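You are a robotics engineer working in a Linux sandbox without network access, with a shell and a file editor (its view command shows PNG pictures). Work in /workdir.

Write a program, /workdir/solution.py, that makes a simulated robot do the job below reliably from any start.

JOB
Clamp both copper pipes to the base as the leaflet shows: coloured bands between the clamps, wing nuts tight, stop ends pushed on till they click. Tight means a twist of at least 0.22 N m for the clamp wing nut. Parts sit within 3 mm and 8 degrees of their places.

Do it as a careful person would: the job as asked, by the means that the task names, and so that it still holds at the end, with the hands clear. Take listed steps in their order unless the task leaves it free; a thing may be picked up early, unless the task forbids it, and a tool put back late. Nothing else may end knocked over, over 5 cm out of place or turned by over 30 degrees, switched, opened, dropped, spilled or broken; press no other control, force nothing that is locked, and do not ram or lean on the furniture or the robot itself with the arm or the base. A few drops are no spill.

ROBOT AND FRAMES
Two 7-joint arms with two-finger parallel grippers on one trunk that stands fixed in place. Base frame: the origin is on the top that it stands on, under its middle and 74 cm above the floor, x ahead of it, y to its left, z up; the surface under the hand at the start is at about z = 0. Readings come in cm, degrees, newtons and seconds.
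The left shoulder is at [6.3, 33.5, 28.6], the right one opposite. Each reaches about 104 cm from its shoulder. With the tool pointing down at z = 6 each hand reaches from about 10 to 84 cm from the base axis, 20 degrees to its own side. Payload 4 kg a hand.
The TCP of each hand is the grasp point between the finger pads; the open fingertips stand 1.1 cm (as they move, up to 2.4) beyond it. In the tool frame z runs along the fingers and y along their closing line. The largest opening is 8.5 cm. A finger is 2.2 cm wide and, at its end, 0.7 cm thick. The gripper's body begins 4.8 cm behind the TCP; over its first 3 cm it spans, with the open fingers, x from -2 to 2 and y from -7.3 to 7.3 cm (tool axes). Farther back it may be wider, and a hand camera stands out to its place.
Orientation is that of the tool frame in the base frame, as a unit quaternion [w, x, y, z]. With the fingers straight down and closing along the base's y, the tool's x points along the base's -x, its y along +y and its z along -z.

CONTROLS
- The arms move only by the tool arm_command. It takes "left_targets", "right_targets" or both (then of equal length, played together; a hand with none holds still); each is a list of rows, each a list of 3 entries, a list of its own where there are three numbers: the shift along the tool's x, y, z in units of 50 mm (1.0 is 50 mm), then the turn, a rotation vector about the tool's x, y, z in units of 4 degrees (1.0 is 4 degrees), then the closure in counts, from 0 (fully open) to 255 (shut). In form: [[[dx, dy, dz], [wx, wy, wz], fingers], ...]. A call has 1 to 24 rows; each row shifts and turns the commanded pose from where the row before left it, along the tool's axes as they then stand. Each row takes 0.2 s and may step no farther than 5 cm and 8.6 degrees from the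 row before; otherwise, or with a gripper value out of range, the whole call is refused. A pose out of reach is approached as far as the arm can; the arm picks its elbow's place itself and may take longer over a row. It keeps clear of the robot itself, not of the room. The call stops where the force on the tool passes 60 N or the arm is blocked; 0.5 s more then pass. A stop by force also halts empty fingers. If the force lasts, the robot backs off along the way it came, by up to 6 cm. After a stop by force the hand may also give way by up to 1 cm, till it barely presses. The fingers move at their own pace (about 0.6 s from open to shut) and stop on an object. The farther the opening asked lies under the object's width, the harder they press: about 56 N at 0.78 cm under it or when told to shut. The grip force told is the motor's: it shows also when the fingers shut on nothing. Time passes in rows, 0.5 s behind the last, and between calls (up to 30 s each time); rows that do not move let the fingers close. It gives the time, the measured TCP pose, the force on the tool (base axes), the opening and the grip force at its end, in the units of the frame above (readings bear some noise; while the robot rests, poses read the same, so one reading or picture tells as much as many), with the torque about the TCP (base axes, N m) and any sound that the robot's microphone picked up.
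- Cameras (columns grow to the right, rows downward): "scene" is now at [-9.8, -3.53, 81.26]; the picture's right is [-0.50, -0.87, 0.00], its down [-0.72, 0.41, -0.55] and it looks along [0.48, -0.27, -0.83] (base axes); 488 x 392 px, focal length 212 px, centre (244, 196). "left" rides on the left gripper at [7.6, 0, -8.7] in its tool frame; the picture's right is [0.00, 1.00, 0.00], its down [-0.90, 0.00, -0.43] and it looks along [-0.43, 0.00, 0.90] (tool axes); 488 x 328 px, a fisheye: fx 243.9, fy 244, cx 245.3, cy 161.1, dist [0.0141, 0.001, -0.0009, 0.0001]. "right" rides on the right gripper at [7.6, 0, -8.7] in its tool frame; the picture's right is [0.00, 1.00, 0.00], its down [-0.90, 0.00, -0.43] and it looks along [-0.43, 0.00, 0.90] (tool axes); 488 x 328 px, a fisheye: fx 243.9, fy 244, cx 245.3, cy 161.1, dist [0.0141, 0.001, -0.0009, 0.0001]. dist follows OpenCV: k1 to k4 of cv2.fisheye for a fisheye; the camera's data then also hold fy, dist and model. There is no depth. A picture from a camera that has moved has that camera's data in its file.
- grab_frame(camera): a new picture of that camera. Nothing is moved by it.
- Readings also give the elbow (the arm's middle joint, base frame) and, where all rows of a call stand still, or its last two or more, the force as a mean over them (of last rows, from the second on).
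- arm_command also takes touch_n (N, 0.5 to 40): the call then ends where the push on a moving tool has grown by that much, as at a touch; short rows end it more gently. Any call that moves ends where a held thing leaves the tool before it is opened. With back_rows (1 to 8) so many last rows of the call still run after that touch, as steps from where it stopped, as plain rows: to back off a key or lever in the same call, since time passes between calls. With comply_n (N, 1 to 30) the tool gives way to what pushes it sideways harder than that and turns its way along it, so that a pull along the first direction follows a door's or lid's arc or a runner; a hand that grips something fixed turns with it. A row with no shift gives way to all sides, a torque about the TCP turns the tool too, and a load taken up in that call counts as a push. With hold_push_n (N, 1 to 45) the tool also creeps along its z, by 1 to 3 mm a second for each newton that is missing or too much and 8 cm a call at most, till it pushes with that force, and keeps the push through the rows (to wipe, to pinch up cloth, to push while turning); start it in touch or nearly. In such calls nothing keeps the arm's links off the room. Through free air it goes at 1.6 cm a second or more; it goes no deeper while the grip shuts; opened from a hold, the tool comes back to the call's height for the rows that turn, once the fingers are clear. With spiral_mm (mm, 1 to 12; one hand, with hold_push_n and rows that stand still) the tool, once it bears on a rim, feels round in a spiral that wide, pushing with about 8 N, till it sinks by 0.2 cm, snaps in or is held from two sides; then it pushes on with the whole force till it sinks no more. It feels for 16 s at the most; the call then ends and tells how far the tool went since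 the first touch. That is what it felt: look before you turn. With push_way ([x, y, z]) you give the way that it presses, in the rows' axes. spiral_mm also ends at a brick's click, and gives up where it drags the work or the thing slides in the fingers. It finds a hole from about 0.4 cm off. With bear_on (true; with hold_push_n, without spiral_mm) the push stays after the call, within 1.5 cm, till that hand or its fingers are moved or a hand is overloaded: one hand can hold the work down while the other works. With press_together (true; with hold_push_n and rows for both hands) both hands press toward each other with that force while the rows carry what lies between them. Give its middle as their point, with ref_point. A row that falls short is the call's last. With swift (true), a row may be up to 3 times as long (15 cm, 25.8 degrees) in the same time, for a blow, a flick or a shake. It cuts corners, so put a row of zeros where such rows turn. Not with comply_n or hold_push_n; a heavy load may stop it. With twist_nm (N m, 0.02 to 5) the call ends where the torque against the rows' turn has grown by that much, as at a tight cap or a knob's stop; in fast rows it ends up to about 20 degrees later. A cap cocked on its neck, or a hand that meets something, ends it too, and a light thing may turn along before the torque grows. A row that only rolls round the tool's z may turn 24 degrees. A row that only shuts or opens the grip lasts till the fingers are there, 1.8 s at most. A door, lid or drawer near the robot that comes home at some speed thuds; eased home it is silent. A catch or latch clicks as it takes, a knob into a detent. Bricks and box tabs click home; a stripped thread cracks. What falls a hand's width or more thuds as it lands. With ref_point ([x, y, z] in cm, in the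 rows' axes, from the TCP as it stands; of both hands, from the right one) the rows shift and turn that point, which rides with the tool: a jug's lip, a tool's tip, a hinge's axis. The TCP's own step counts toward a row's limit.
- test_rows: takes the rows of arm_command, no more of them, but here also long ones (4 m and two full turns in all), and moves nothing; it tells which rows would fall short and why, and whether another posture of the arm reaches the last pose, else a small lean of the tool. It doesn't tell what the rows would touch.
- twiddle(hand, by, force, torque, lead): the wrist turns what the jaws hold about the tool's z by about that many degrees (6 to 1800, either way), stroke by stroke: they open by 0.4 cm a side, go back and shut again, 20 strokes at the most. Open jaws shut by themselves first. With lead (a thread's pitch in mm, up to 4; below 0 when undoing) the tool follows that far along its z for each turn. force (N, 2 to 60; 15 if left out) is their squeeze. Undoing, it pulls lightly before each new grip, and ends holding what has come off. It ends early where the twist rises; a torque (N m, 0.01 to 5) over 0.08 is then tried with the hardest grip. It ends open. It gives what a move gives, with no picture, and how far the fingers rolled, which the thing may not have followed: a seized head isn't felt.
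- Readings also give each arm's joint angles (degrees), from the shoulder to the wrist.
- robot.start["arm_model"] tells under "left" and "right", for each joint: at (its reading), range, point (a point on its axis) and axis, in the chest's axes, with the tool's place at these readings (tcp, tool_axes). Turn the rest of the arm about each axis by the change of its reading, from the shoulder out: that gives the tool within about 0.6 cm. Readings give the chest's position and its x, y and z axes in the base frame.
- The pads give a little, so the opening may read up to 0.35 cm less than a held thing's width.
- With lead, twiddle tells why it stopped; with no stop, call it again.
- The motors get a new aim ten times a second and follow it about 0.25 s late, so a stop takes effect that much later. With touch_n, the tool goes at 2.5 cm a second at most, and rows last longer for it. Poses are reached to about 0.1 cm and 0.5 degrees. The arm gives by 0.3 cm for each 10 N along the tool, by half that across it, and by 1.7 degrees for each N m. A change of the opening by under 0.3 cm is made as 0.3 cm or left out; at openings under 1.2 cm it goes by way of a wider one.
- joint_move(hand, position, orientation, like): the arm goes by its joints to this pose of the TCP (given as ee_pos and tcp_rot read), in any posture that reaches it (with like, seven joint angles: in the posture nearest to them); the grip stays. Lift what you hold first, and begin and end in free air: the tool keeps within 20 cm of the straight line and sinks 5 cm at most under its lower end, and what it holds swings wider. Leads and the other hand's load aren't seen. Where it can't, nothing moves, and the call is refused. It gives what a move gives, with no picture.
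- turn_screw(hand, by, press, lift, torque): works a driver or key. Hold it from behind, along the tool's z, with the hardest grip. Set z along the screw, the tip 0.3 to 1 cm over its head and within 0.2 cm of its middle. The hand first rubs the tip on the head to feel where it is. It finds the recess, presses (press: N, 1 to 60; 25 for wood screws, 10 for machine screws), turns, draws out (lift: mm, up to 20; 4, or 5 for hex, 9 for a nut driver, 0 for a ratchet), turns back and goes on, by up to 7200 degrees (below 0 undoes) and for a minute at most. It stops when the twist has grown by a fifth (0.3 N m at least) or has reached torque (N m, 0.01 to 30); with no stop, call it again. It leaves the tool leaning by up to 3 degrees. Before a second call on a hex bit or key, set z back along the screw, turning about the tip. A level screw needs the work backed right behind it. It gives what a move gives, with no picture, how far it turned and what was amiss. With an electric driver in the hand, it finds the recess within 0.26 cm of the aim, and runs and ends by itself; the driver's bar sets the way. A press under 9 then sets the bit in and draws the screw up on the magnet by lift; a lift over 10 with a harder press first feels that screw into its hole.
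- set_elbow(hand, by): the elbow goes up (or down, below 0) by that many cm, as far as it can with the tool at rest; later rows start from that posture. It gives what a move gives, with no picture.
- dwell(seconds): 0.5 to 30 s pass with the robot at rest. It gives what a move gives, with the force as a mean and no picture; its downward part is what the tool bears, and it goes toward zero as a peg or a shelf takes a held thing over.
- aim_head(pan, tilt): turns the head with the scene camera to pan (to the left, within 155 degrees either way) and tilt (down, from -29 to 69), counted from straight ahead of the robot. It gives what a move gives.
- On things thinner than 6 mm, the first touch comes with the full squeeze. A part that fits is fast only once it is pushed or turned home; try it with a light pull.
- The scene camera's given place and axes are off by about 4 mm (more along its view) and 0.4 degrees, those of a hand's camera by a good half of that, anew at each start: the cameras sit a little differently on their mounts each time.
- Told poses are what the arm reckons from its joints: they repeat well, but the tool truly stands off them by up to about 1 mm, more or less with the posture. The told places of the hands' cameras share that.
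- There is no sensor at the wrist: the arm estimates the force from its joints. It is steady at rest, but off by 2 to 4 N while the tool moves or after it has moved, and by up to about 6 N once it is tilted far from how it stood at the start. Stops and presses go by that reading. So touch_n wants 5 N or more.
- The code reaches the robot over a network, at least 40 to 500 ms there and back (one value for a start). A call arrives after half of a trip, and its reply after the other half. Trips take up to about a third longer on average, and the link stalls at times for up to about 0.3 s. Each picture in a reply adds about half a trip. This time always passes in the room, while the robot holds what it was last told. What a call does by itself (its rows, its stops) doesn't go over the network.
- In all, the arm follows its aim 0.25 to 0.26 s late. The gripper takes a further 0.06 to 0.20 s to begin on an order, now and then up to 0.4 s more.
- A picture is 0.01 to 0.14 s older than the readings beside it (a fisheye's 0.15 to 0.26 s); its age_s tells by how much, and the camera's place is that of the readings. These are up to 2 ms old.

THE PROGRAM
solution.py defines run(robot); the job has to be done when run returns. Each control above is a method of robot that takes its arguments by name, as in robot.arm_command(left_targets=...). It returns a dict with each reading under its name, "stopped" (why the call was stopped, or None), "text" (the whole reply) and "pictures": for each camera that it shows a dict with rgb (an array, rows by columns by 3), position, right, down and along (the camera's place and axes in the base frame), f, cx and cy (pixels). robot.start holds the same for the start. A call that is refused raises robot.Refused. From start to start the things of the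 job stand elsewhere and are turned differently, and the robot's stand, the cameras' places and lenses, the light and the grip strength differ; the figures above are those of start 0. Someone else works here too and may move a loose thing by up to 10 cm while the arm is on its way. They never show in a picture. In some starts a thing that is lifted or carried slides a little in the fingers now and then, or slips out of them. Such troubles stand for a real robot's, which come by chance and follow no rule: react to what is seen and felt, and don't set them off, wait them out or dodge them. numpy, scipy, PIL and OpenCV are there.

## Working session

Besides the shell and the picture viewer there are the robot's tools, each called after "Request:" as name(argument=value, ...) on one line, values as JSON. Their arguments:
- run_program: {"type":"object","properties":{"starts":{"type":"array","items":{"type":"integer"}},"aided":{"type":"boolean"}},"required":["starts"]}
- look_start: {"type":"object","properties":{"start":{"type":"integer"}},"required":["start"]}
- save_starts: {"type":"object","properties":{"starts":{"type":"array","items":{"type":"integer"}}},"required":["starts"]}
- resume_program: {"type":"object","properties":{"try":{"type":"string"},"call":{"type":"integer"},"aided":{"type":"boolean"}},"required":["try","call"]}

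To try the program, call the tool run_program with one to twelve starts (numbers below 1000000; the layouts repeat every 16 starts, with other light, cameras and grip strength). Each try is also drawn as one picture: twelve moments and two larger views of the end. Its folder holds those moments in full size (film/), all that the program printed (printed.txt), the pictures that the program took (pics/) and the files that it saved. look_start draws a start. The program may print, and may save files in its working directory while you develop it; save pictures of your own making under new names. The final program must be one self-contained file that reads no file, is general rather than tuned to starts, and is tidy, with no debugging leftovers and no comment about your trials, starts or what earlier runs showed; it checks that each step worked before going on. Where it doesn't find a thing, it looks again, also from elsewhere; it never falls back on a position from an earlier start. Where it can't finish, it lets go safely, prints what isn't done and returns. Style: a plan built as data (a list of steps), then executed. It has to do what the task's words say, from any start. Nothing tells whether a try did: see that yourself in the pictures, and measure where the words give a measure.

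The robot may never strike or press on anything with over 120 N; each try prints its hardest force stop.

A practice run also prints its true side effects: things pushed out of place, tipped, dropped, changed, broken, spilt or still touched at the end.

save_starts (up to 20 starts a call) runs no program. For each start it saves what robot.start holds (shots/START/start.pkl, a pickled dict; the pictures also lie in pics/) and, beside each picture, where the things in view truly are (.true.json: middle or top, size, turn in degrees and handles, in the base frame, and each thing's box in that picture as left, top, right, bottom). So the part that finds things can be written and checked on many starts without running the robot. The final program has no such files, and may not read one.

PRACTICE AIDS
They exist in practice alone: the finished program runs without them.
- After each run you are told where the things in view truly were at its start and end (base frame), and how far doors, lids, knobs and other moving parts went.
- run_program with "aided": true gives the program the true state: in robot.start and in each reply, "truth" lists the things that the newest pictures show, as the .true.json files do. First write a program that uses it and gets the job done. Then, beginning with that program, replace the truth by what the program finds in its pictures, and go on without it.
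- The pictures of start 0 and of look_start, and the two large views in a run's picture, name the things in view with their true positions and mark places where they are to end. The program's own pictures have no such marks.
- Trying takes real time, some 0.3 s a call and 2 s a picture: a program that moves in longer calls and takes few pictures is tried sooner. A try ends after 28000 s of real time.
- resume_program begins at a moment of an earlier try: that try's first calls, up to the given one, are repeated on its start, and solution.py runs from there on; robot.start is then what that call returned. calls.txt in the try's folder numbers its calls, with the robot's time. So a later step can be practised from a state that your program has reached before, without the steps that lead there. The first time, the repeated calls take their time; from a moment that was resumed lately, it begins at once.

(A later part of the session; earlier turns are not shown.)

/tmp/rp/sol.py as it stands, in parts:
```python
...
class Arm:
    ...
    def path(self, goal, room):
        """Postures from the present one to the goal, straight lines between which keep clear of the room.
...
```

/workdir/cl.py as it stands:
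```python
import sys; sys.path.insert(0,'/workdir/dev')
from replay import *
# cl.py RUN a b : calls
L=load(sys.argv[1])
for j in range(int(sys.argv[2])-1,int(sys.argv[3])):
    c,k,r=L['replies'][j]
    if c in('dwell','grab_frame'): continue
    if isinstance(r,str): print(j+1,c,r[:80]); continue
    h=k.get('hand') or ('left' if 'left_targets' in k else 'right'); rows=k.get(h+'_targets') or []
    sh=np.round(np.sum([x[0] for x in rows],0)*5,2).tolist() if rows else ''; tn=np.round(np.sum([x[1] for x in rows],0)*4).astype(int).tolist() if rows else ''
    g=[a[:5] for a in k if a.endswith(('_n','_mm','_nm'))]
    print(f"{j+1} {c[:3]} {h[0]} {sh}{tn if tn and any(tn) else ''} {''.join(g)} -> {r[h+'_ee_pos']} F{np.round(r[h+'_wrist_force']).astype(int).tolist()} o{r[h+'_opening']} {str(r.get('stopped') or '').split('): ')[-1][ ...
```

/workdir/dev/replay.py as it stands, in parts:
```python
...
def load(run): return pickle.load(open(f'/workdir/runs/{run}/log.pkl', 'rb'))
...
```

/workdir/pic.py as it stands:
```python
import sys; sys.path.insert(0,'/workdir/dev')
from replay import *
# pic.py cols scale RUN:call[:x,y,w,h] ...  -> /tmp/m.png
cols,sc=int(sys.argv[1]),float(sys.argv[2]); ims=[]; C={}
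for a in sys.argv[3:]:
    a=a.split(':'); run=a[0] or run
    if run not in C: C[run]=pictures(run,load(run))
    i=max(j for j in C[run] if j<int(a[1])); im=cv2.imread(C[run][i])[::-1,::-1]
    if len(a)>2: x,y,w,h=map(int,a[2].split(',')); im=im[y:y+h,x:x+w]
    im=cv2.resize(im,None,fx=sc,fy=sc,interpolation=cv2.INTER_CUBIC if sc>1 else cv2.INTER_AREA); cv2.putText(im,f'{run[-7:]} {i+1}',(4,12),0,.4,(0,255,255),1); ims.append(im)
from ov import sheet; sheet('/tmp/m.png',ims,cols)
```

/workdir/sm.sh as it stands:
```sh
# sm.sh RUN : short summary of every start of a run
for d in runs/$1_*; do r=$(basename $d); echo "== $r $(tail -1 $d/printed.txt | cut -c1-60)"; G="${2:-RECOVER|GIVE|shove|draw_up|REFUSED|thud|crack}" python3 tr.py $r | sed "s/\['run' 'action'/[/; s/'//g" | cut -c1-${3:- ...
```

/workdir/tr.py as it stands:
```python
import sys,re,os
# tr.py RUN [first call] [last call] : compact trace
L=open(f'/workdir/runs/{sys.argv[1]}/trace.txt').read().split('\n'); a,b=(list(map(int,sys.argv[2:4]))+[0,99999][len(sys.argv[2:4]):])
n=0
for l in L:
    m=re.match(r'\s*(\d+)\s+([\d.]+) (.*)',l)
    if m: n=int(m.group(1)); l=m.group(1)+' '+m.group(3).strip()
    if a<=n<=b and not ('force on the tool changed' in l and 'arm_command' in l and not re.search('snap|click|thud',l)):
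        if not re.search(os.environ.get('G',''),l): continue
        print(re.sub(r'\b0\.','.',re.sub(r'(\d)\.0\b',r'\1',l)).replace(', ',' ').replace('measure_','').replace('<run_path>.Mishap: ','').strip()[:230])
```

```bash
cd /workdir; sh sm.sh 041 'DROP|RECOVER|nudge' 200
```

```text
== 041_start0 Not done: push a stop end onto the blue pipe; see the stop e
150 DROP cover plate [29 2 11]
151 RECOVER dropped on purpose [ clear_site take dropping_lift]
218 DROP blue pipe [48 -36 11]
219 RECOVER dropped on purpose [ put_on fetch take dropping_lift]
234 nudge pipe [42.8 -30 1.2] up[0 0 1] .83 by [-2.57 3.06 0][0 0 0]
275 RECOVER the fingers did not close on the clamp shell as they should [ put_on fetch take grab fail]
324 DROP clamp shell [15 -43 11]
325 RECOVER dropped on purpose [ put_on fetch take dropping_lift]
407 DROP cover plate [10 -16 11]
408 RECOVER dropped on purpose [ put_on fetch take dropping_lift]
435 DROP cover plate [10 -17 11]
436 RECOVER dropped on purpose [ put_on fetch take dropping_lift]
481 DROP cover plate [13 -18 11]
482 RECOVER dropped on purpose [ put_on fetch take dropping_lift]
504 DROP cover plate [16 -18 11]
505 RECOVER dropped on purpose [ put_on fetch take dropping_lift]
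522 RECOVER stopped in row 5 (right hand): the held thing left the tool; the commanded pose is now the measured one [ put_on fetch take dropping_lift lift move play send]
540 DROP cover plate [16 -14 11]
541 RECOVER dropped on purpose [ put_on fetch take dropping_lift]
718 DROP cover plate [16 -13 11]
719 RECOVER dropped on purpose [ put_on fetch take dropping_lift]
807 DROP wing nut [11 -13 10]
808 RECOVER dropped on purpose [ start_nut fetch take dropping_lift]
833 RECOVER stopped in row 5 (left hand): the held thing left the tool; the commanded pose is now the measured one [ start_nut fetch take dropping_lift lift move play send]
876 DROP wing nut [17 7 10]
877 RECOVER dropped on purpose [ start_nut fetch take dropping_lift]
905 DROP wing nut [12 12 11]
906 RECOVER dropped on purpose [ start_nut fetch take dropping_lift]
1272 DROP stop end [17 -29 11]
1273 RECOVER dropped on purpose [ push_on fetch take dropping_lift]
1282 RECOVER a place is out of reach of the left arm [ push_on fetch take go]
1285 RECOVER a place is out of reach of the left arm [ push_on fetch take go]
1288 RECOVER a place is out of reach of the left arm [ push_on fetch take go]
1291 RECOVER a place is out of reach of the left arm [ push_on fetch take go]
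1294 RECOVER a place is out of reach of the left arm [ push_on fetch take go]
1297 RECOVER a place is out of reach of the left arm [ push_on fetch take go]
1300 RECOVER a place is out of reach of the left arm [ push_on fetch take go]
== 041_start1 Done.
363 DROP cover plate [28 -11 10]
364 RECOVER dropped on purpose [ put_on fetch take dropping_lift]
382 RECOVER the fingers did not close on the cover plate as they should [ put_on fetch take grab fail]
459 DROP wing nut [16 7 10]
460 RECOVER dropped on purpose [ start_nut fetch take dropping_lift]
585 DROP wing nut [32 55 11]
586 RECOVER dropped on purpose [ start_nut fetch take dropping_lift]
726 RECOVER the stop end is held the wrong way round [ push_on feel_in line_up aim held]
823 DROP stop end [48 30 12]
824 RECOVER dropped on purpose [ push_on fetch take dropping_lift]
873 DROP stop end [48 30 12]
874 RECOVER dropped on purpose [ push_on fetch take dropping_lift]
== 041_start12 Done.
118 DROP clamp shell [8 23 11]
119 RECOVER dropped on purpose [ put_on fetch take dropping_lift]
306 DROP clamp shell [19 -22 11]
307 RECOVER dropped on purpose [ put_on fetch take dropping_lift]
543 DROP wing nut [9 12 11]
544 RECOVER dropped on purpose [ start_nut fetch take dropping_lift]
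758 DROP wing nut [12 8 11]
759 RECOVER dropped on purpose [ start_nut fetch take dropping_lift]
806 DROP wing nut [12 8 10]
807 RECOVER dropped on purpose [ start_nut fetch take dropping_lift]
984 DROP stop end [21 21 12]
985 RECOVER dropped on purpose [ push_on fetch take dropping_lift]
1010 DROP stop end [21 33 11]
1011 RECOVER dropped on purpose [ push_on fetch take dropping_lift]
== 041_start13 Not done: put a cover plate on stud 1; put a cover plate on 
146 nudge pipe [43.2 31.6 1.2] up[0 0 1] .82 by [0 -11 0][0 0 0]
188 nudge pipe [35.6 -1.8 1.2] up[0 0 1] .70 by [-7.07 -8.43 0][0 0 0] cpu 3
295 RECOVER the arm falls short of its aim [ put_on fetch take grab settle fail]
306 RECOVER the fingers met something on their way to the cover plate [ put_on fetch take grab fail]
316 RECOVER the fingers met something on their way to the cover plate [ put_on fetch take grab fail]
326 RECOVER the fingers met something on their way to the cover plate [ put_on fetch take grab fail]
340 RECOVER the fingers met something on their way to the cover plate [ put_on fetch take grab fail]
350 RECOVER the fingers met something on their way to the cover plate [ put_on fetch take grab fail]
360 RECOVER the fingers met something on their way to the cover plate [ put_on fetch take grab fail]
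370 RECOVER the fingers met something on their way to the cover plate [ put_on fetch take grab fail]
== 041_start2 Done.
89 DROP clamp shell [8 17 11]
90 RECOVER dropped on purpose [ put_on fetch take dropping_lift]
155 DROP clamp shell [24 -33 11]
156 RECOVER dropped on purpose [ put_on fetch take dropping_lift]
178 DROP clamp shell [24 -32 11]
179 RECOVER dropped on purpose [ put_on fetch take dropping_lift]
195 DROP clamp shell [24 -34 11]
196 RECOVER dropped on purpose [ put_on fetch take dropping_lift]
238 DROP clamp shell [39 -29 11]
239 RECOVER dropped on purpose [ put_on fetch take dropping_lift]
394 DROP clamp shell [25 34 11]
395 RECOVER dropped on purpose [ put_on fetch take dropping_lift]
713 DROP wing nut [29 -24 11]
714 RECOVER dropped on purpose [ start_nut fetch take dropping_lift]
754 DROP wing nut [44 3 10]
755 RECOVER dropped on purpose [ start_nut fetch take dropping_lift]
== 041_start3 Not done: start a wing nut on stud 2; tighten the wing nut o
85 RECOVER the fingers did not close on the clamp shell as they should [ put_on fetch take grab fail]
107 DROP clamp shell [18 -6 11]
108 RECOVER dropped on purpose [ put_on fetch take dropping_lift]
124 DROP clamp shell [11 15 11]
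125 RECOVER dropped on purpose [ put_on fetch take dropping_lift]
268 DROP wing nut [33 -1 11]
269 RECOVER dropped on purpose [ clear_site take dropping_lift]
661 RECOVER stopped (left hand): the held thing left the tool; the commanded pose is now the measured one [ start_nut fetch set_down go travel swing send]
683 DROP wing nut [14 -9 11]
684 RECOVER dropped on purpose [ start_nut fetch take dropping_lift]
749 DROP wing nut [12 -9 10]
750 RECOVER dropped on purpose [ start_nut fetch take dropping_lift]
767 RECOVER the wing nut cannot be taken as it lies [ start_nut fetch take nudge]
779 RECOVER the wing nut cannot be taken as it lies [ start_nut fetch take nudge]
785 RECOVER the wing nut cannot be taken as it lies [ start_nut fetch take nudge]
791 RECOVER the wing nut cannot be taken as it lies [ start_nut fetch take nudge]
797 RECOVER the wing nut cannot be taken as it lies [ start_nut fetch take nudge]
== 041_start4 Not done: push a stop end onto the blue pipe; see the stop e
85 DROP clamp shell [14 -8 11]
86 RECOVER dropped on purpose [ put_on fetch take dropping_lift]
184 DROP stop end [30 -3 12]
185 RECOVER dropped on purpose [ clear_site take dropping_lift]
331 DROP clamp shell [21 -49 11]
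332 RECOVER dropped on purpose [ put_on fetch take dropping_lift]
895 RECOVER no stop end is to be found [ push_on fetch choose]
1023 RECOVER no stop end is to be found [ push_on fetch choose]
1152 RECOVER no stop end is to be found [ push_on fetch choose]
1280 RECOVER no stop end is to be found [ push_on fetch choose]
1408 RECOVER no stop end is to be found [ push_on fetch choose]
1536 RECOVER no stop end is to be found [ push_on fetch choose]
1664 RECOVER no stop end is to be found [ push_on fetch choose]
1792 RECOVER no stop end is to be found [ push_on fetch choose]
== 041_start5 Not done: start a wing nut on stud 2; tighten the wing nut o
86 RECOVER the fingers did not close on the clamp shell as they should [ put_on fetch take grab fail]
172 DROP cover plate [35 40 11]
173 RECOVER dropped on purpose [ clear_site take dropping_lift]
206 DROP cover plate [33 41 10]
207 RECOVER dropped on purpose [ clear_site take dropping_lift]
329 DROP clamp shell [19 -9 11]
330 RECOVER dropped on purpose [ put_on fetch take dropping_lift]
390 DROP clamp shell [20 -5 11]
391 RECOVER dropped on purpose [ put_on fetch take dropping_lift]
431 DROP clamp shell [37 -10 11]
432 RECOVER dropped on purpose [ put_on fetch take dropping_lift]
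602 RECOVER the cover plate is not seen where it was [ put_on fetch take inspect fail]
622 RECOVER the cover plate is not seen where it was [ put_on fetch take inspect fail]
671 DROP wing nut [27 48 11]
672 RECOVER dropped on purpose [ start_nut fetch take dropping_lift]
723 DROP wing nut [49 22 10]
724 RECOVER dropped on purpose [ start_nut fetch take dropping_lift]
996 RECOVER no wing nut is to be found [ start_nut fetch choose]
1125 RECOVER no wing nut is to be found [ start_nut fetch choose]
1254 RECOVER no wing nut is to be found [ start_nut fetch choose]
1383 RECOVER no wing nut is to be found [ start_nut fetch choose]
1512 RECOVER no wing nut is to be found [ start_nut fetch choose]
1640 RECOVER no wing nut is to be found [ start_nut fetch choose]
1769 RECOVER no wing nut is to be found [ start_nut fetch choose]
1898 RECOVER no wing nut is to be found [ start_nut fetch choose]
== 041_start6 Done.
116 DROP clamp shell [14 -20 11]
117 RECOVER dropped on purpose [ put_on fetch take dropping_lift]
164 DROP clamp shell [16 5 12]
165 RECOVER dropped on purpose [ put_on fetch take dropping_lift]
248 DROP stop end [34 -35 12]
249 RECOVER dropped on purpose [ clear_site take dropping_lift]
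267 DROP red pipe [45 -1 11]
268 RECOVER dropped on purpose [ put_on fetch take dropping_lift]
308 RECOVER stopped in row 4 (right hand): the held thing left the tool; the commanded pose is now the measured one [ put_on fetch take dropping_lift lift move play send]
387 DROP clamp shell [23 -40 11]
388 RECOVER dropped on purpose [ put_on fetch take dropping_lift]
411 DROP clamp shell [22 -41 11]
412 RECOVER dropped on purpose [ put_on fetch take dropping_lift]
583 RECOVER stopped (right hand): the held thing left the tool; the commanded pose is now the measured one [ start_nut fetch set_down go travel swing send]
723 nudge nut [42.5 -31.1 1] up[-.9 0 -.4] .82 by [-3.46 2 0][0 0 0]
732 nudge nut [41.3 -28.3 1] up[-.9 0 -.4] .81 by [-2.57 3.06 0][0 0 0]
741 nudge nut [39.4 -27.1 1] up[-.9 0 -.4] .88 by [-3.46 2 0][0 0 0]
== 041_start7 Done.
149 DROP cover plate [39 42 11]
150 RECOVER dropped on purpose [ clear_site take dropping_lift]
167 DROP cover plate [39 42 11]
168 RECOVER dropped on purpose [ clear_site take dropping_lift]
243 DROP blue pipe [45 7 11]
244 RECOVER dropped on purpose [ put_on fetch take dropping_lift]
393 DROP cover plate [37 56 11]
394 RECOVER dropped on purpose [ put_on fetch take dropping_lift]
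405 RECOVER stopped in row 2 (left hand): the arm was blocked; the commanded pose is now the measured one [ put_on fetch take grab move play send]
512 DROP wing nut [37 -10 11]
513 RECOVER dropped on purpose [ start_nut fetch take dropping_lift]
804 RECOVER the pipes end is not seen where it was [ push_on feel_in line_up aim]
== 041_start8 Done.
333 RECOVER stopped in row 4 (right hand): the held thing left the tool; the commanded pose is now the measured one [ start_nut fetch take dropping_lift lift move play send]
470 DROP wing nut [46 17 11]
471 RECOVER dropped on purpose [ start_nut fetch take dropping_lift]
== 041_start9 Done.
83 RECOVER the fingers did not close on the clamp shell as they should [ put_on fetch take grab fail]
134 DROP clamp shell [14 26 11]
135 RECOVER dropped on purpose [ put_on fetch take dropping_lift]
151 DROP clamp shell [14 26 11]
152 RECOVER dropped on purpose [ put_on fetch take dropping_lift]
168 DROP clamp shell [13 27 12]
169 RECOVER dropped on purpose [ put_on fetch take dropping_lift]
179 RECOVER the clamp shell is not seen where it was [ put_on fetch take inspect fail]
462 DROP clamp shell [17 -7 11]
463 RECOVER dropped on purpose [ put_on fetch take dropping_lift]
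596 DROP wing nut [48 24 11]
597 RECOVER dropped on purpose [ start_nut fetch take dropping_lift]
749 RECOVER stopped (right hand): the held thing left the tool; the commanded pose is now the measured one [ start_nut fetch set_down go travel swing send]
768 RECOVER stopped in row 5 (right hand): the held thing left the tool; the commanded pose is now the measured one [ start_nut fetch take dropping_lift lift move play send]
979 DROP stop end [18 38 12]
980 RECOVER dropped on purpose [ push_on fetch take dropping_lift]
```

```bash
cd /workdir; python3 tr.py 041_start13 0 380 | cut -c1-200; ls runs/041_start13
```

```text
0 STEP 0 find the base and the parts cpu 0
59 base [.08 -.14 -.32][.1 .2 .3] s0.99 at [32.71 21.84 -.33]
73 base [.25 -.23 .46][-.1 .2 -.1] s0.99 at [33.14 21.83 .46]
73 look_around base [33.03 21.82 0][0 0 0] mounts ['[-.01 -.1 .44][0 0 0]' '[-.05 -.13 -.39][0 0 0]']
nut [31.2 55.1 0] up[0 0 1] .82
end [13.9 12.3 1.6] up[0 0 1] .88
shell [9.1 45.5 .9] up[0 0 -1] .94
plate [43.3 -.4 1.5] up[-1 0 0] .58
shell [21.7 19.8 .9] up[0 0 1] .94
nut [60.8 43 1] up[-.9 0 -.4] .75
end [21.6 33.8 1.6] up[0 0 1] .85
plate [19.7 44.7 .5] up[0 0 1] .95
pipe [43.1 41.5 1.9] up[0 0 1] .90
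plate [44.3 51.4 1.5] up[-1 0 0] .50
shell [27.5 5 .9] up[0 0 1] .94
shell [12.5 -7.3 .9] up[0 0 -1] .93
pipe [42.6 7.5 1.2] up[0 0 1] .89
nut [43.1 -13.2 1] up[-.9 0 -.4] .87
plate [37.2 -9.4 .5] up[0 0 1] .92 cpu 23
73 STEP 1 put a lower shell on stud 1 cpu 23
73 choose shell [27.5 5 .9] up[0 0 1] .94
81 inspect right shell [27.5 5.1 .9] up[0 0 1] .97 moved [.1 .3] TRUE [27.6 5 .9] -143 0
86 take right lean 0 open 6.72 q[58 30 -2 104 2 46 -24] final
89 held [.06 -.17 .05][.1 0 -.1] s0.91 at [32.83 15.88 10.89] TRUE [33 15.9 10.9] -90 0
89 base [-.18 .19 -.01][.2 0 .1] s0.99 at [32.85 22.02 -.01]
95 held [0 .01 0][0 0 .1] s0.9 at [32.88 16.04 7.09] TRUE [33 16 7.1] -90 0
95 base [-.01 .08 .02][0 0 0] s1 at [32.85 22.09 .01]
102 * arm_command stopped in row 1 (right hand): it sank and bears again or is held fro
102 feel_in [-.01 -.26 -.03][.5 0 -.5] F[0 0 0] q[59 51 -3 82 3 47 26] cpu 4
106 base [.04 -.22 -.03][0 0 -.1] s0.99 at [32.88 21.87 -.02]
106 fitted True [-.04 -.01 0][-.4 -.1 .1] s0.99 TRUE [33 15.8 1.7] -90 0
106 STEP 2 put a lower shell on stud 2 cpu 31
106 choose shell [21.7 19.8 .9] up[0 0 1] .94
110 inspect right shell [21.6 20 .9] up[0 0 1] .98 moved [.2 .2] TRUE [21.7 19.9 .9] 75 0
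115 take right lean 0 open 6.68 q[73 43 -1 79 1 58 1] final
118 held [0 .01 0][-.3 0 .3] s0.91 at [32.85 27.84 10.92] TRUE [32.9 27.8 10.9] -90 0
118 base [.07 0 -.05][0 0 -.1] s0.97 at [32.95 21.87 -.06]
126 held [0 0 0][.1 0 -.1] s0.9 at [32.96 27.87 7.06] TRUE [33 27.8 7] -90 1
126 base [0 -.17 .06][0 0 .2] s0.97 at [32.95 21.71 0]
128 feel_in [-.01 .05 .04][-.1 .1 -.1] F[0 2 0] q[66 64 2 50 -2 66 -155] cpu 4
132 base [-.01 .11 -.03][0 0 -.1] s0.97 at [32.94 21.82 -.03]
132 fitted True [-.08 -.03 0][.4 0 .2] s0.98 TRUE [32.9 27.7 1.7] -90 0
132 STEP 3 clear the way for the pipes cpu 39
132 STEP 4 lay the red pipe in the shells cpu 39
132 choose pipe [43.1 41.5 1.9] up[0 0 1] .90
140 inspect left pipe [43.2 42.6 1.2] up[0 0 1] .82 moved [1.3 .5] TRUE [43.3 43.8 1.9] -95 90
146 nudge pipe [43.2 31.6 1.2] up[0 0 1] .82 by [0 -11 0][0 0 0]
150 inspect left pipe [42.2 31.2 1.2] up[0 0 1] .70 moved [1 2] TRUE [42.6 32.6 1.9] -95 87
154 inspect left pipe [42.4 31.2 1.2] up[0 0 1] .80 moved [.2 .5] TRUE [42.6 32.6 1.9] -95 87
164 take left lean 15 open 2.16 q[11 23 -3 117 24 44 66] final cpu 5
167 held [.7 .04 -.95][0 -2.4 .4] s0.95 at [31.08 20.88 12.13] TRUE [31.1 23.3 12.1] -85 87
167 base [.11 -.1 -.01][0 0 -.2] s0.98 at [33.06 21.71 -.04]
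172 held [-.02 0 -.02][.3 0 -.4] s0.98 at [31.27 21.74 4.63] TRUE [31.3 24.1 4.5] -73 89
172 base [-.01 -.1 .13][0 0 .1] s0.97 at [33.04 21.61 .09]
174 feel_in [-.02 -.04 .1][-.2 .2 .2] F[0 2 -2] q[36 32 2 132 21 25 36] cpu 6
178 base [.01 .05 -.11][0 0 0] s0.95 at [33.05 21.66 -.02]
178 fitted True [0 -.04 0][0 0 .2] s0.98 TRUE [31.2 23.9 2.6] 166 90
178 STEP 5 lay the blue pipe in the shells cpu 51
178 choose pipe [42.6 7.5 1.2] up[0 0 1] .89
182 inspect left pipe [42.6 6.6 1.2] up[0 0 1] .70 moved [.9 .5] TRUE [43 4 1.9] -175 90
188 nudge pipe [35.6 -1.8 1.2] up[0 0 1] .70 by [-7.07 -8.43 0][0 0 0] cpu 3
192 inspect left pipe [37 3.4 1.9] up[0 0 1] .85 moved [5.4 18.8] TRUE [36.4 1.3 2] -33 89
196 inspect left pipe [37 3.4 1.9] up[0 0 1] .91 moved [.1 .3] TRUE [36.4 1.3 2] -33 89
201 take left lean 15 open 2.2 q[51 34 -3 96 16 60 42] final cpu 9
204 held [.1 .01 -.23][.2 .6 0] s0.97 at [34.82 21.52 11.57] TRUE [34.8 19.5 11.5] -10 90
204 base [-.03 -.05 .02][0 0 .1] s1 at [33.02 21.62 0]
210 held [-.01 -.01 -.01][.1 0 -.1] s0.96 at [34.87 21.62 4.64] TRUE [34.9 19.6 4.5] 1 90
210 base [-.02 -.06 .14][0 0 -.2] s0.97 at [33 21.55 .13]
212 feel_in [.03 .06 -.01][0 0 0] F[0 0 -1] q[36 34 2 124 23 32 34] cpu 6
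216 base [-.01 -.02 -.1][0 0 .3] s0.97 at [32.99 21.53 .04]
216 fitted True [-.03 .02 0][.1 0 -.1] s0.98 TRUE [34.7 19.5 2.6] 118 90
216 STEP 6 put an upper shell on stud 1 cpu 67
216 choose shell [12.5 -7.3 .9] up[0 0 -1] .93
221 inspect left shell [12.5 -7.4 .9] up[0 0 -1] .98 moved [.1 .3] TRUE [12.6 -7.3 .9] -63 180
226 take left lean 0 open 6.72 q[79 28 -2 109 1 44 -18] final
230 held [-.37 .11 -.12][-.5 -.3 -1] s0.96 at [33.1 15.14 11.04] TRUE [33.1 15.3 10.9] 90 180
230 base [.06 .05 -.01][0 0 -.2] s0.97 at [33.05 21.58 .03]
239 held [0 -.02 0][0 0 .1] s0.98 at [33.02 15.5 7.21] TRUE [33 15.7 7.1] 89 179
239 base [0 .05 .07][0 0 0] s0.99 at [33.05 21.64 .1]
241 feel_in [-.07 .01 .03][-.2 -.4 -.2] F[2 1 1] q[33 30 2 130 -2 21 -119] cpu 4
245 base [.01 -.06 -.1][0 0 .1] s0.99 at [33.06 21.58 0]
245 fitted True [-.08 .04 0][.3 .1 -.6] s0.96 TRUE [32.9 15.8 3.5] 89 180
245 STEP 7 put an upper shell on stud 2 cpu 74
245 choose shell [9.1 45.5 .9] up[0 0 -1] .94
251 inspect left shell [9.1 45.4 .9] up[0 0 -1] .97 moved [.1 .4] TRUE [9.1 45.6 .9] -73 180
259 take left lean 30 open 6.68 q[-92 21 2 135 -9 54 -6] final
264 held [.24 -.01 -.26][-.2 -.3 -.3] s0.97 at [33.08 27.2 11.05] TRUE [33.1 27.3 10.9] 90 180
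264 base [-.01 .04 .02][0 0 .1] s0.98 at [33.04 21.62 .02]
271 held [.04 0 .03][0 0 -.1] s0.96 at [33.02 27.59 7.05] TRUE [33 27.8 6.9] 90 180
271 base [-.05 -.06 .07][0 0 -.4] s1 at [33 21.57 .09]
277 feel_in [-.04 .05 0][.2 -.2 -.1] F[0 -1 1] q[40 38 2 127 36 41 20] cpu 4
281 base [.03 .1 -.1][0 0 .2] s0.99 at [33.03 21.67 -.01]
281 fitted True [-.03 .01 0][0 -.1 -.6] s0.99 TRUE [33 27.8 3.5] 89 180
281 STEP 8 put a cover plate on stud 1 cpu 81
281 choose plate [36 -9.9 .5] up[0 0 1] .94
288 inspect right plate [35.9 -9.6 .5] up[0 0 1] .86 moved [.3 .1] TRUE [36 -9.7 .5] 177 0
295 RECOVER the arm falls short of its aim ['run' 'action' 'put_on' 'fetch' 'take' 'grab' 'settle' 'fail']
300 STEP 8 put a cover plate on stud 1 cpu 83
300 choose plate [35.9 -9.6 .5] up[0 0 1] .86
304 inspect right plate [35.7 -9.9 .5] up[0 0 1] .83 moved [.3 .5] TRUE [35.8 -9.9 .5] 177 0
306 RECOVER the fingers met something on their way to the cover plate ['run' 'action' 'put_on' 'fetch' 'take' 'grab' 'fail']
310 STEP 8 put a cover plate on stud 1 cpu 85
310 choose plate [35.7 -9.9 .5] up[0 0 1] .83
314 inspect right plate [35.8 -9.9 .5] up[0 0 1] .85 moved [0 .3] TRUE [35.8 -9.9 .5] 177 0
316 RECOVER the fingers met something on their way to the cover plate ['run' 'action' 'put_on' 'fetch' 'take' 'grab' 'fail']
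320 STEP 8 put a cover plate on stud 1 cpu 87
320 choose plate [35.8 -9.9 .5] up[0 0 1] .85
324 inspect right plate [35.8 -10 .5] up[0 0 1] .95 moved [.2 .3] TRUE [35.8 -10.1 .5] 177 0
326 RECOVER the fingers met something on their way to the cover plate ['run' 'action' 'put_on' 'fetch' 'take' 'grab' 'fail']
330 STEP 8 put a cover plate on stud 1 cpu 89
330 choose plate [35.8 -10 .5] up[0 0 1] .95
338 inspect left plate [35.7 -10.2 .5] up[0 0 1] .88 moved [.2 .2] TRUE [35.8 -10.1 .5] 177 0
340 RECOVER the fingers met something on their way to the cover plate ['run' 'action' 'put_on' 'fetch' 'take' 'grab' 'fail']
344 STEP 8 put a cover plate on stud 1 cpu 91
344 choose plate [35.7 -10.2 .5] up[0 0 1] .88
348 inspect left plate [35.8 -10.3 .5] up[0 0 1] .96 moved [0 .1] TRUE [35.8 -10.1 .5] 177 0
350 RECOVER the fingers met something on their way to the cover plate ['run' 'action' 'put_on' 'fetch' 'take' 'grab' 'fail']
354 STEP 8 put a cover plate on stud 1 cpu 92
354 choose plate [35.8 -10.3 .5] up[0 0 1] .96
358 inspect left plate [35.9 -10.2 .5] up[0 0 1] .89 moved [.1 .1] TRUE [35.8 -10.1 .5] 177 0
360 RECOVER the fingers met something on their way to the cover plate ['run' 'action' 'put_on' 'fetch' 'take' 'grab' 'fail']
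364 STEP 8 put a cover plate on stud 1 cpu 94
364 choose plate [35.9 -10.2 .5] up[0 0 1] .89
368 inspect left plate [35.9 -10.2 .5] up[0 0 1] .95 moved [0 .3] TRUE [35.8 -10.1 .5] 177 0
370 RECOVER the fingers met something on their way to the cover plate ['run' 'action' 'put_on' 'fetch' 'take' 'grab' 'fail']
377 END cpu 95

calls.txt
film
film.png
log.pkl
pics
printed.txt
solution.py
trace.txt
```

View /workdir/runs/041_start13/film.png

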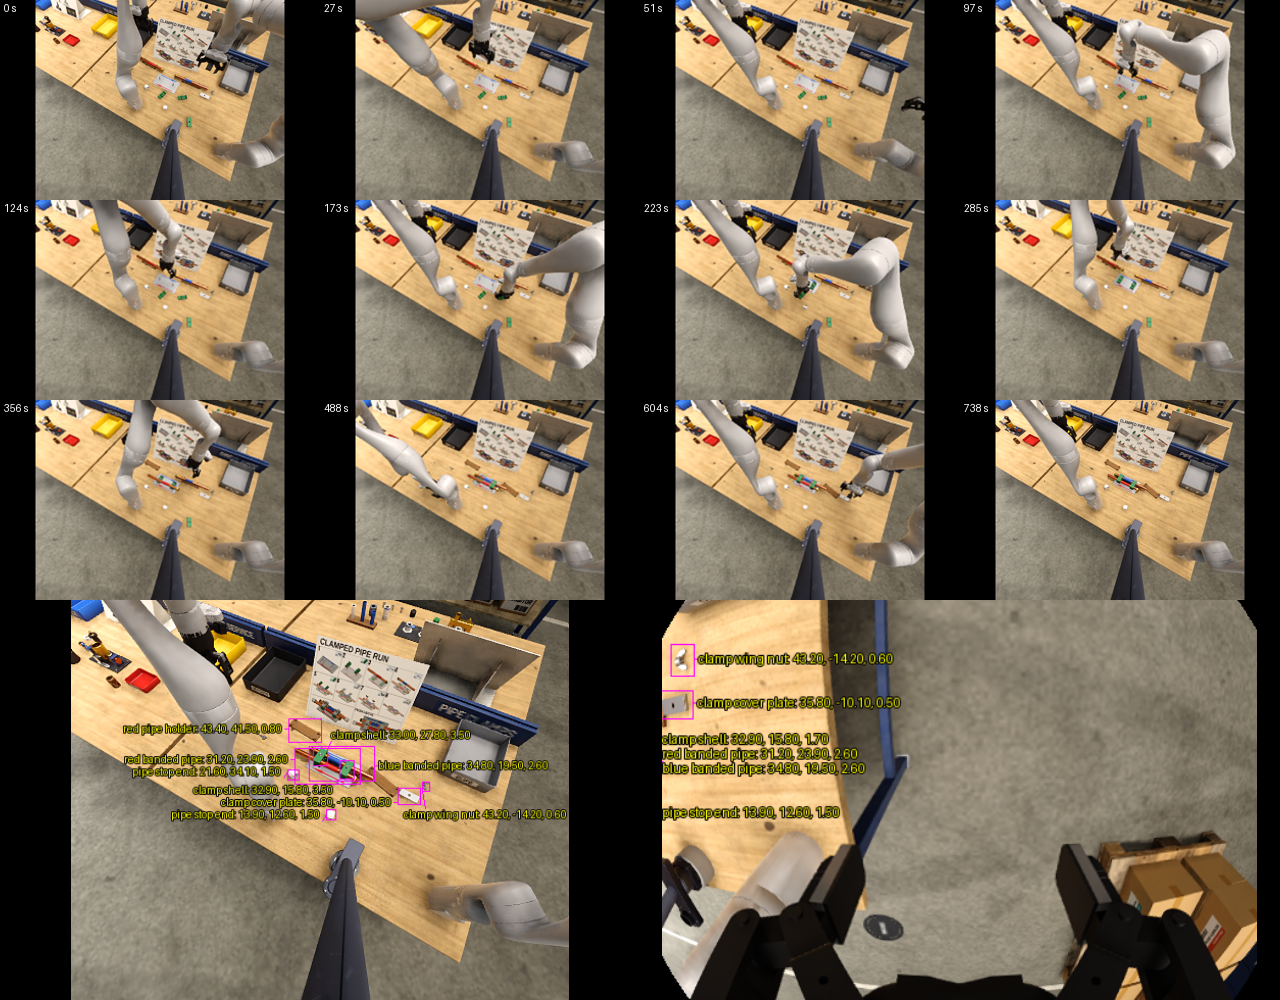

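```bash
cd /workdir; python3 pic.py 2 1.5 041_start13:136 :141 :183 :289; python3 cl.py 041_start13 132 150
```

```text
133 joi r   -> [58.39 -7.04 20.07] F[1 2 -1] o8.0  
134 joi r   -> [52.94 -44.08 26.64] F[-1 2 0] o8.0  
135 joi r   -> [27.98 -61.98 30.0] F[0 1 0] o8.0  
136 arm l [0 0 0.0]  -> [27.97 62.0 30.02] F[2 1 -1] o3.64  
137 joi l   -> [37.99 53.09 19.94] F[0 2 1] o3.64  
138 joi l   -> [42.85 37.54 11.01] F[0 1 0] o3.64  
141 arm l [0 0 0.0]  -> [42.84 37.54 11.0] F[0 1 0] o0  
142 joi l   -> [43.37 60.22 11.52] F[1 0 -1] o0  
143 arm l [-0.03 -0.02 7.99] touch -> [43.32 60.25 3.53] F[0 2 1] o0  
144 arm l [0.03 9.31 -0.04] touch -> [43.32 50.87 3.49] F[0 2 0] o0  
145 arm l [0.01 2.71 -0.0] touch -> [43.37 48.19 3.53] F[1 3 -1] o0  
146 arm l [-0.02 -0.02 -8.0]  -> [43.35 48.1 11.57] F[0 0 0] o0  
147 arm l [0 0 0.0]  -> [43.37 48.15 11.53] F[0 0 0] o8.52  
148 joi l   -> [43.16 31.53 14.21] F[0 0 0] o8.52  
```

View /tmp/m.png

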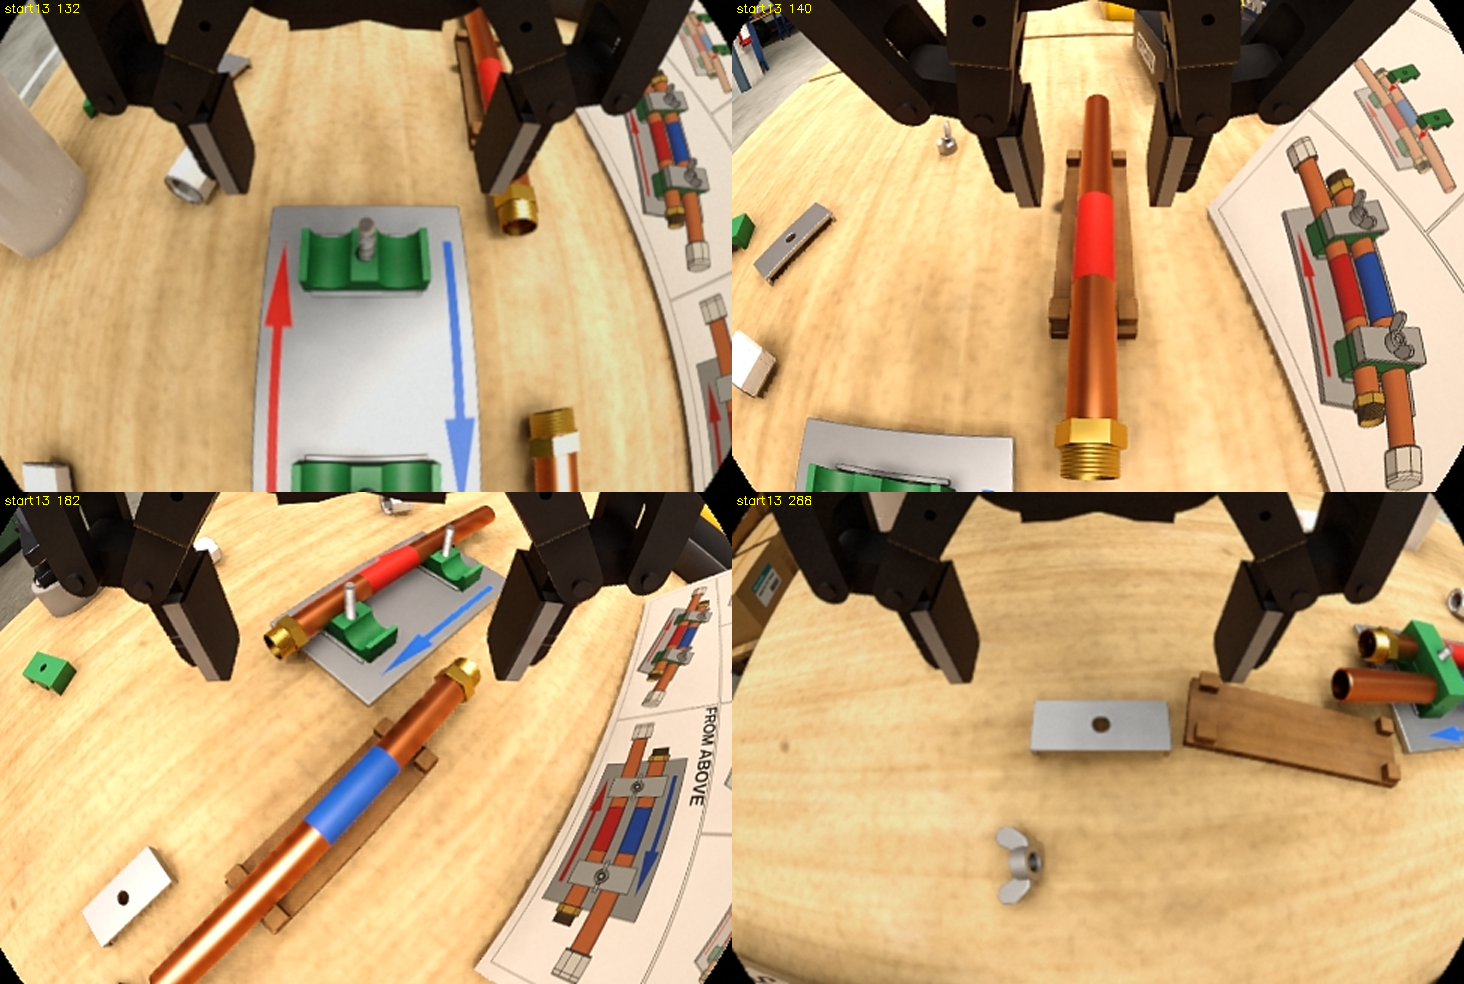

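```bash
cd /workdir; for r in 035 037 039 040 041; do for d in runs/${r}_*; do grep -H -E "inspect.*pipe|choose pipe" $d/trace.txt | grep -E " 1\.2\]" | cut -c1-170; done; done; ls runs/038_start143
```

```text
runs/035_start106/trace.txt: 249  447.7   choose pipe [44.8, -26.1, 1.2] up[0.0, 0.0, 1.0] 0.85 
runs/035_start125/trace.txt: 160  312.3   choose pipe [43.0, 41.2, 1.2] up[0.0, 0.0, 1.0] 0.84 
runs/037_start135/trace.txt: 207  433.0   inspect left pipe [46.6, 35.3, 1.2] up[0.0, 0.0, 1.0] 0.80 moved [1.2, 0.4]  
runs/037_start135/trace.txt: 210  439.6   choose pipe [46.6, 35.3, 1.2] up[0.0, 0.0, 1.0] 0.63 
runs/037_start135/trace.txt: 258  504.5   choose pipe [45.1, 7.4, 1.2] up[0.0, 0.0, 1.0] 0.80 
runs/037_start138/trace.txt: 180  348.5   choose pipe [44.7, -25.9, 1.2] up[0.0, 0.0, 1.0] 0.84 
runs/037_start139/trace.txt: 152  285.1   choose pipe [51.2, 32.3, 1.2] up[0.0, 0.0, 1.0] 0.84 
runs/039_start144/trace.txt: 154  309.5   choose pipe [45.3, -4.5, 1.2] up[0.0, 0.0, 1.0] 0.90 
runs/039_start144/trace.txt: 180  347.9   choose pipe [48.6, -35.4, 1.2] up[0.0, 0.0, 1.0] 0.90 
runs/039_start151/trace.txt: 204  427.6   choose pipe [45.1, 7.3, 1.2] up[0.0, 0.0, 1.0] 0.84 
runs/040_start0/trace.txt: 236  457.0   choose pipe [48.7, -35.4, 1.2] up[0.0, 0.0, 1.0] 0.85 
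runs/040_start1/trace.txt: 198  383.6   choose pipe [44.7, 5.4, 1.2] up[0.0, 0.0, 1.0] 0.85 
runs/040_start5/trace.txt: 173  408.1   choose pipe [49.2, 36.8, 1.2] up[0.0, 0.0, 1.0] 0.91 
runs/040_start7/trace.txt: 193  362.6   choose pipe [45.4, 7.5, 1.2] up[0.0, 0.0, 1.0] 0.83 
runs/040_start7/trace.txt: 237  435.2   choose pipe [40.9, 23.1, 1.2] up[0.0, 0.0, 1.0] 0.77 
runs/040_start7/trace.txt: 241  443.7   inspect left pipe [40.8, 23.2, 1.2] up[0.0, 0.0, 1.0] 0.84 moved [0.1, 0.4]  
runs/040_start9/trace.txt: 177  359.6   choose pipe [19.5, 20.4, 1.2] up[0.0, 0.0, 1.0] 0.89 
runs/040_start9/trace.txt: 185  377.6   inspect right pipe [19.7, 20.5, 1.2] up[0.0, 0.0, 1.0] 0.90 moved [0.2, 0.8] TRUE [19.9, 22.7, 1.2] 177.0 90 
runs/041_start0/trace.txt: 200  367.5   choose pipe [48.7, -35.3, 1.2] up[0.0, 0.0, 1.0] 0.85 
runs/041_start0/trace.txt: 225  409.1   choose pipe [45.4, -33.0, 1.2] up[0.0, 0.0, 1.0] 0.89 
runs/041_start0/trace.txt: 229  413.8   inspect right pipe [45.4, -33.1, 1.2] up[0.0, 0.0, 1.0] 0.83 moved [0.1, 0.1] TRUE [44.1, -34.9, 1.2] -34.0 90 
runs/041_start0/trace.txt: 238  432.9   inspect right pipe [42.5, -30.4, 1.2] up[0.0, 0.0, 1.0] 0.87 moved [0.5, 0.1] TRUE [41.2, -32.2, 1.2] -34.0 90 
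runs/041_start0/trace.txt: 242  438.2   inspect right pipe [42.5, -30.4, 1.2] up[0.0, 0.0, 1.0] 0.83 moved [0.0, 0.0] TRUE [41.2, -32.2, 1.2] -34.0 90 
runs/041_start1/trace.txt: 194  379.0   choose pipe [44.7, 5.5, 1.2] up[0.0, 0.0, 1.0] 0.83 
runs/041_start13/trace.txt: 140  281.1   inspect left pipe [43.2, 42.6, 1.2] up[0.0, 0.0, 1.0] 0.82 moved [1.3, 0.5] TRUE [43.3, 43.8, 1.9] -95.0 90 
runs/041_start13/trace.txt: 150  305.9   inspect left pipe [42.2, 31.2, 1.2] up[0.0, 0.0, 1.0] 0.70 moved [1.0, 2.0] TRUE [42.6, 32.6, 1.9] -95.0 87 
runs/041_start13/trace.txt: 154  314.0   inspect left pipe [42.4, 31.2, 1.2] up[0.0, 0.0, 1.0] 0.80 moved [0.2, 0.5] TRUE [42.6, 32.6, 1.9] -95.0 87 
runs/041_start13/trace.txt: 178  349.2   choose pipe [42.6, 7.5, 1.2] up[0.0, 0.0, 1.0] 0.89 
runs/041_start13/trace.txt: 182  355.7   inspect left pipe [42.6, 6.6, 1.2] up[0.0, 0.0, 1.0] 0.70 moved [0.9, 0.5] TRUE [43.0, 4.0, 1.9] -175.0 90 
runs/041_start6/trace.txt: 274  504.8   choose pipe [53.1, -0.3, 1.2] up[0.0, 0.0, 1.0] 0.83 
runs/041_start6/trace.txt: 278  512.4   inspect right pipe [53.0, -0.3, 1.2] up[0.0, 0.0, 1.0] 0.81 moved [0.1, 0.5] TRUE [52.8, 1.8, 1.2] -174.0 90 
calls.txt
film
film.png
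pics
printed.txt
solution.py
```

```bash
cd /workdir; for s in 3 7; do python3 - <<E
import sys; sys.path.insert(0,'dev')
from replay import *
L=load('041_start$s'); last=None
steps={v['call']:k for k,v in L['states'].items()}
for i,(c,k,r) in enumerate(L['replies']):
    if i in steps: print('  step',steps[i],end='')
    if isinstance(r,str): continue
    T={t['name']:t for t in r.get('truth') or []}
    red=[t for n,t in T.items() if 'red b' in n]; base=[t for n,t in T.items() if 'base' in n]
    if red and c=='grab_frame':
        v=(red[0]['centre'], base[0]['centre'] if base else None)
        if v!=last and abs(v[0][2]-2.6)<.3: print('\n',i,v,end='')
        last=v
print()
E
done 2>&1 | cut -c1-150 | head -70; G='fitted|reseat|STEP [45]' python3 tr.py 041_start3 280 420;  G='fitted|reseat|STEP [45]' python3 tr.py 041_start7 170 300
```

```text
  step 0  step 1  step 2  step 3  step 4
 306 ([26.3, 19.1, 2.6], [28.0, 17.1, 2.8])
 321 ([26.2, 19.4, 2.6], [28.0, 17.1, 2.8])  step 5
 365 ([26.1, 19.6, 2.6], [28.0, 17.1, 2.8])  step 6  step 7
 444 ([26.2, 19.6, 2.6], [28.0, 17.1, 2.8])  step 8  step 9
 482 ([26.2, 19.6, 2.6], None)
 492 ([26.2, 19.6, 2.6], [28.0, 17.1, 2.8])  step 10  step 11
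 571 ([26.1, 19.6, 2.6], [28.0, 17.1, 2.8])
 642 ([26.2, 19.7, 2.6], [28.0, 17.2, 2.8])  step 12
  step 0  step 1  step 2  step 3  step 4  step 5  step 6  step 7
 331 ([31.1, 24.1, 2.6], [33.1, 21.7, 2.8])
 349 ([31.2, 24.1, 2.6], [33.1, 21.7, 2.8])  step 8  step 9  step 10
 525 ([31.2, 24.1, 2.6], None)
 533 ([31.2, 24.1, 2.6], [33.1, 21.7, 2.8])  step 11
 578 ([31.2, 24.1, 2.6], [33.0, 21.7, 2.8])
 652 ([31.2, 24.1, 2.6], [32.9, 21.7, 2.8])  step 12  step 13
 709 ([31.1, 24.1, 2.6], [32.9, 21.7, 2.8])
 770 ([31.2, 24.2, 2.6], [32.9, 21.7, 2.8])  step 15  step 16
 883 ([31.2, 23.6, 2.6], [33.0, 21.1, 2.8])  step 17  step 18
 934 ([31.2, 23.7, 2.6], [33.0, 21.2, 2.8])  step 19
307 fitted True [.03 -.38 0][.3 0 .2] s0.99 TRUE [26.3 19.1 2.6] 168 90
318 reseat done
322 fitted True [-.06 -.04 0][.2 0 .1] s0.98 TRUE [26.2 19.4 2.6] 165 90
322 STEP 5 lay the blue pipe in the shells cpu 83
353 fitted True [-.07 -.14 0][.2 0 -.1] s0.96 TRUE [29.7 14.8 2.6] 114 90
362 reseat done
366 fitted True [-.07 .03 0][.1 0 -.1] s0.96 TRUE [29.7 15 2.6] -1 90
391 fitted True [-.08 .08 0][-.3 0 0] s0.95 TRUE [27.9 11.2 3.5] 89 180
193 STEP 4 lay the red pipe in the shells cpu 52
221 fitted True [-.03 -.2 0][.5 0 .1] s0.97
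228 reseat done
232 fitted True [-.12 .05 0][.4 0 .1] s0.96
232 STEP 5 lay the blue pipe in the shells cpu 60
246 STEP 5 lay the blue pipe in the shells cpu 61
275 fitted True [-.06 -.16 0][.4 0 -.2] s0.91
283 reseat done
287 fitted True [-.06 -.01 0][.3 0 -.1] s0.9
```

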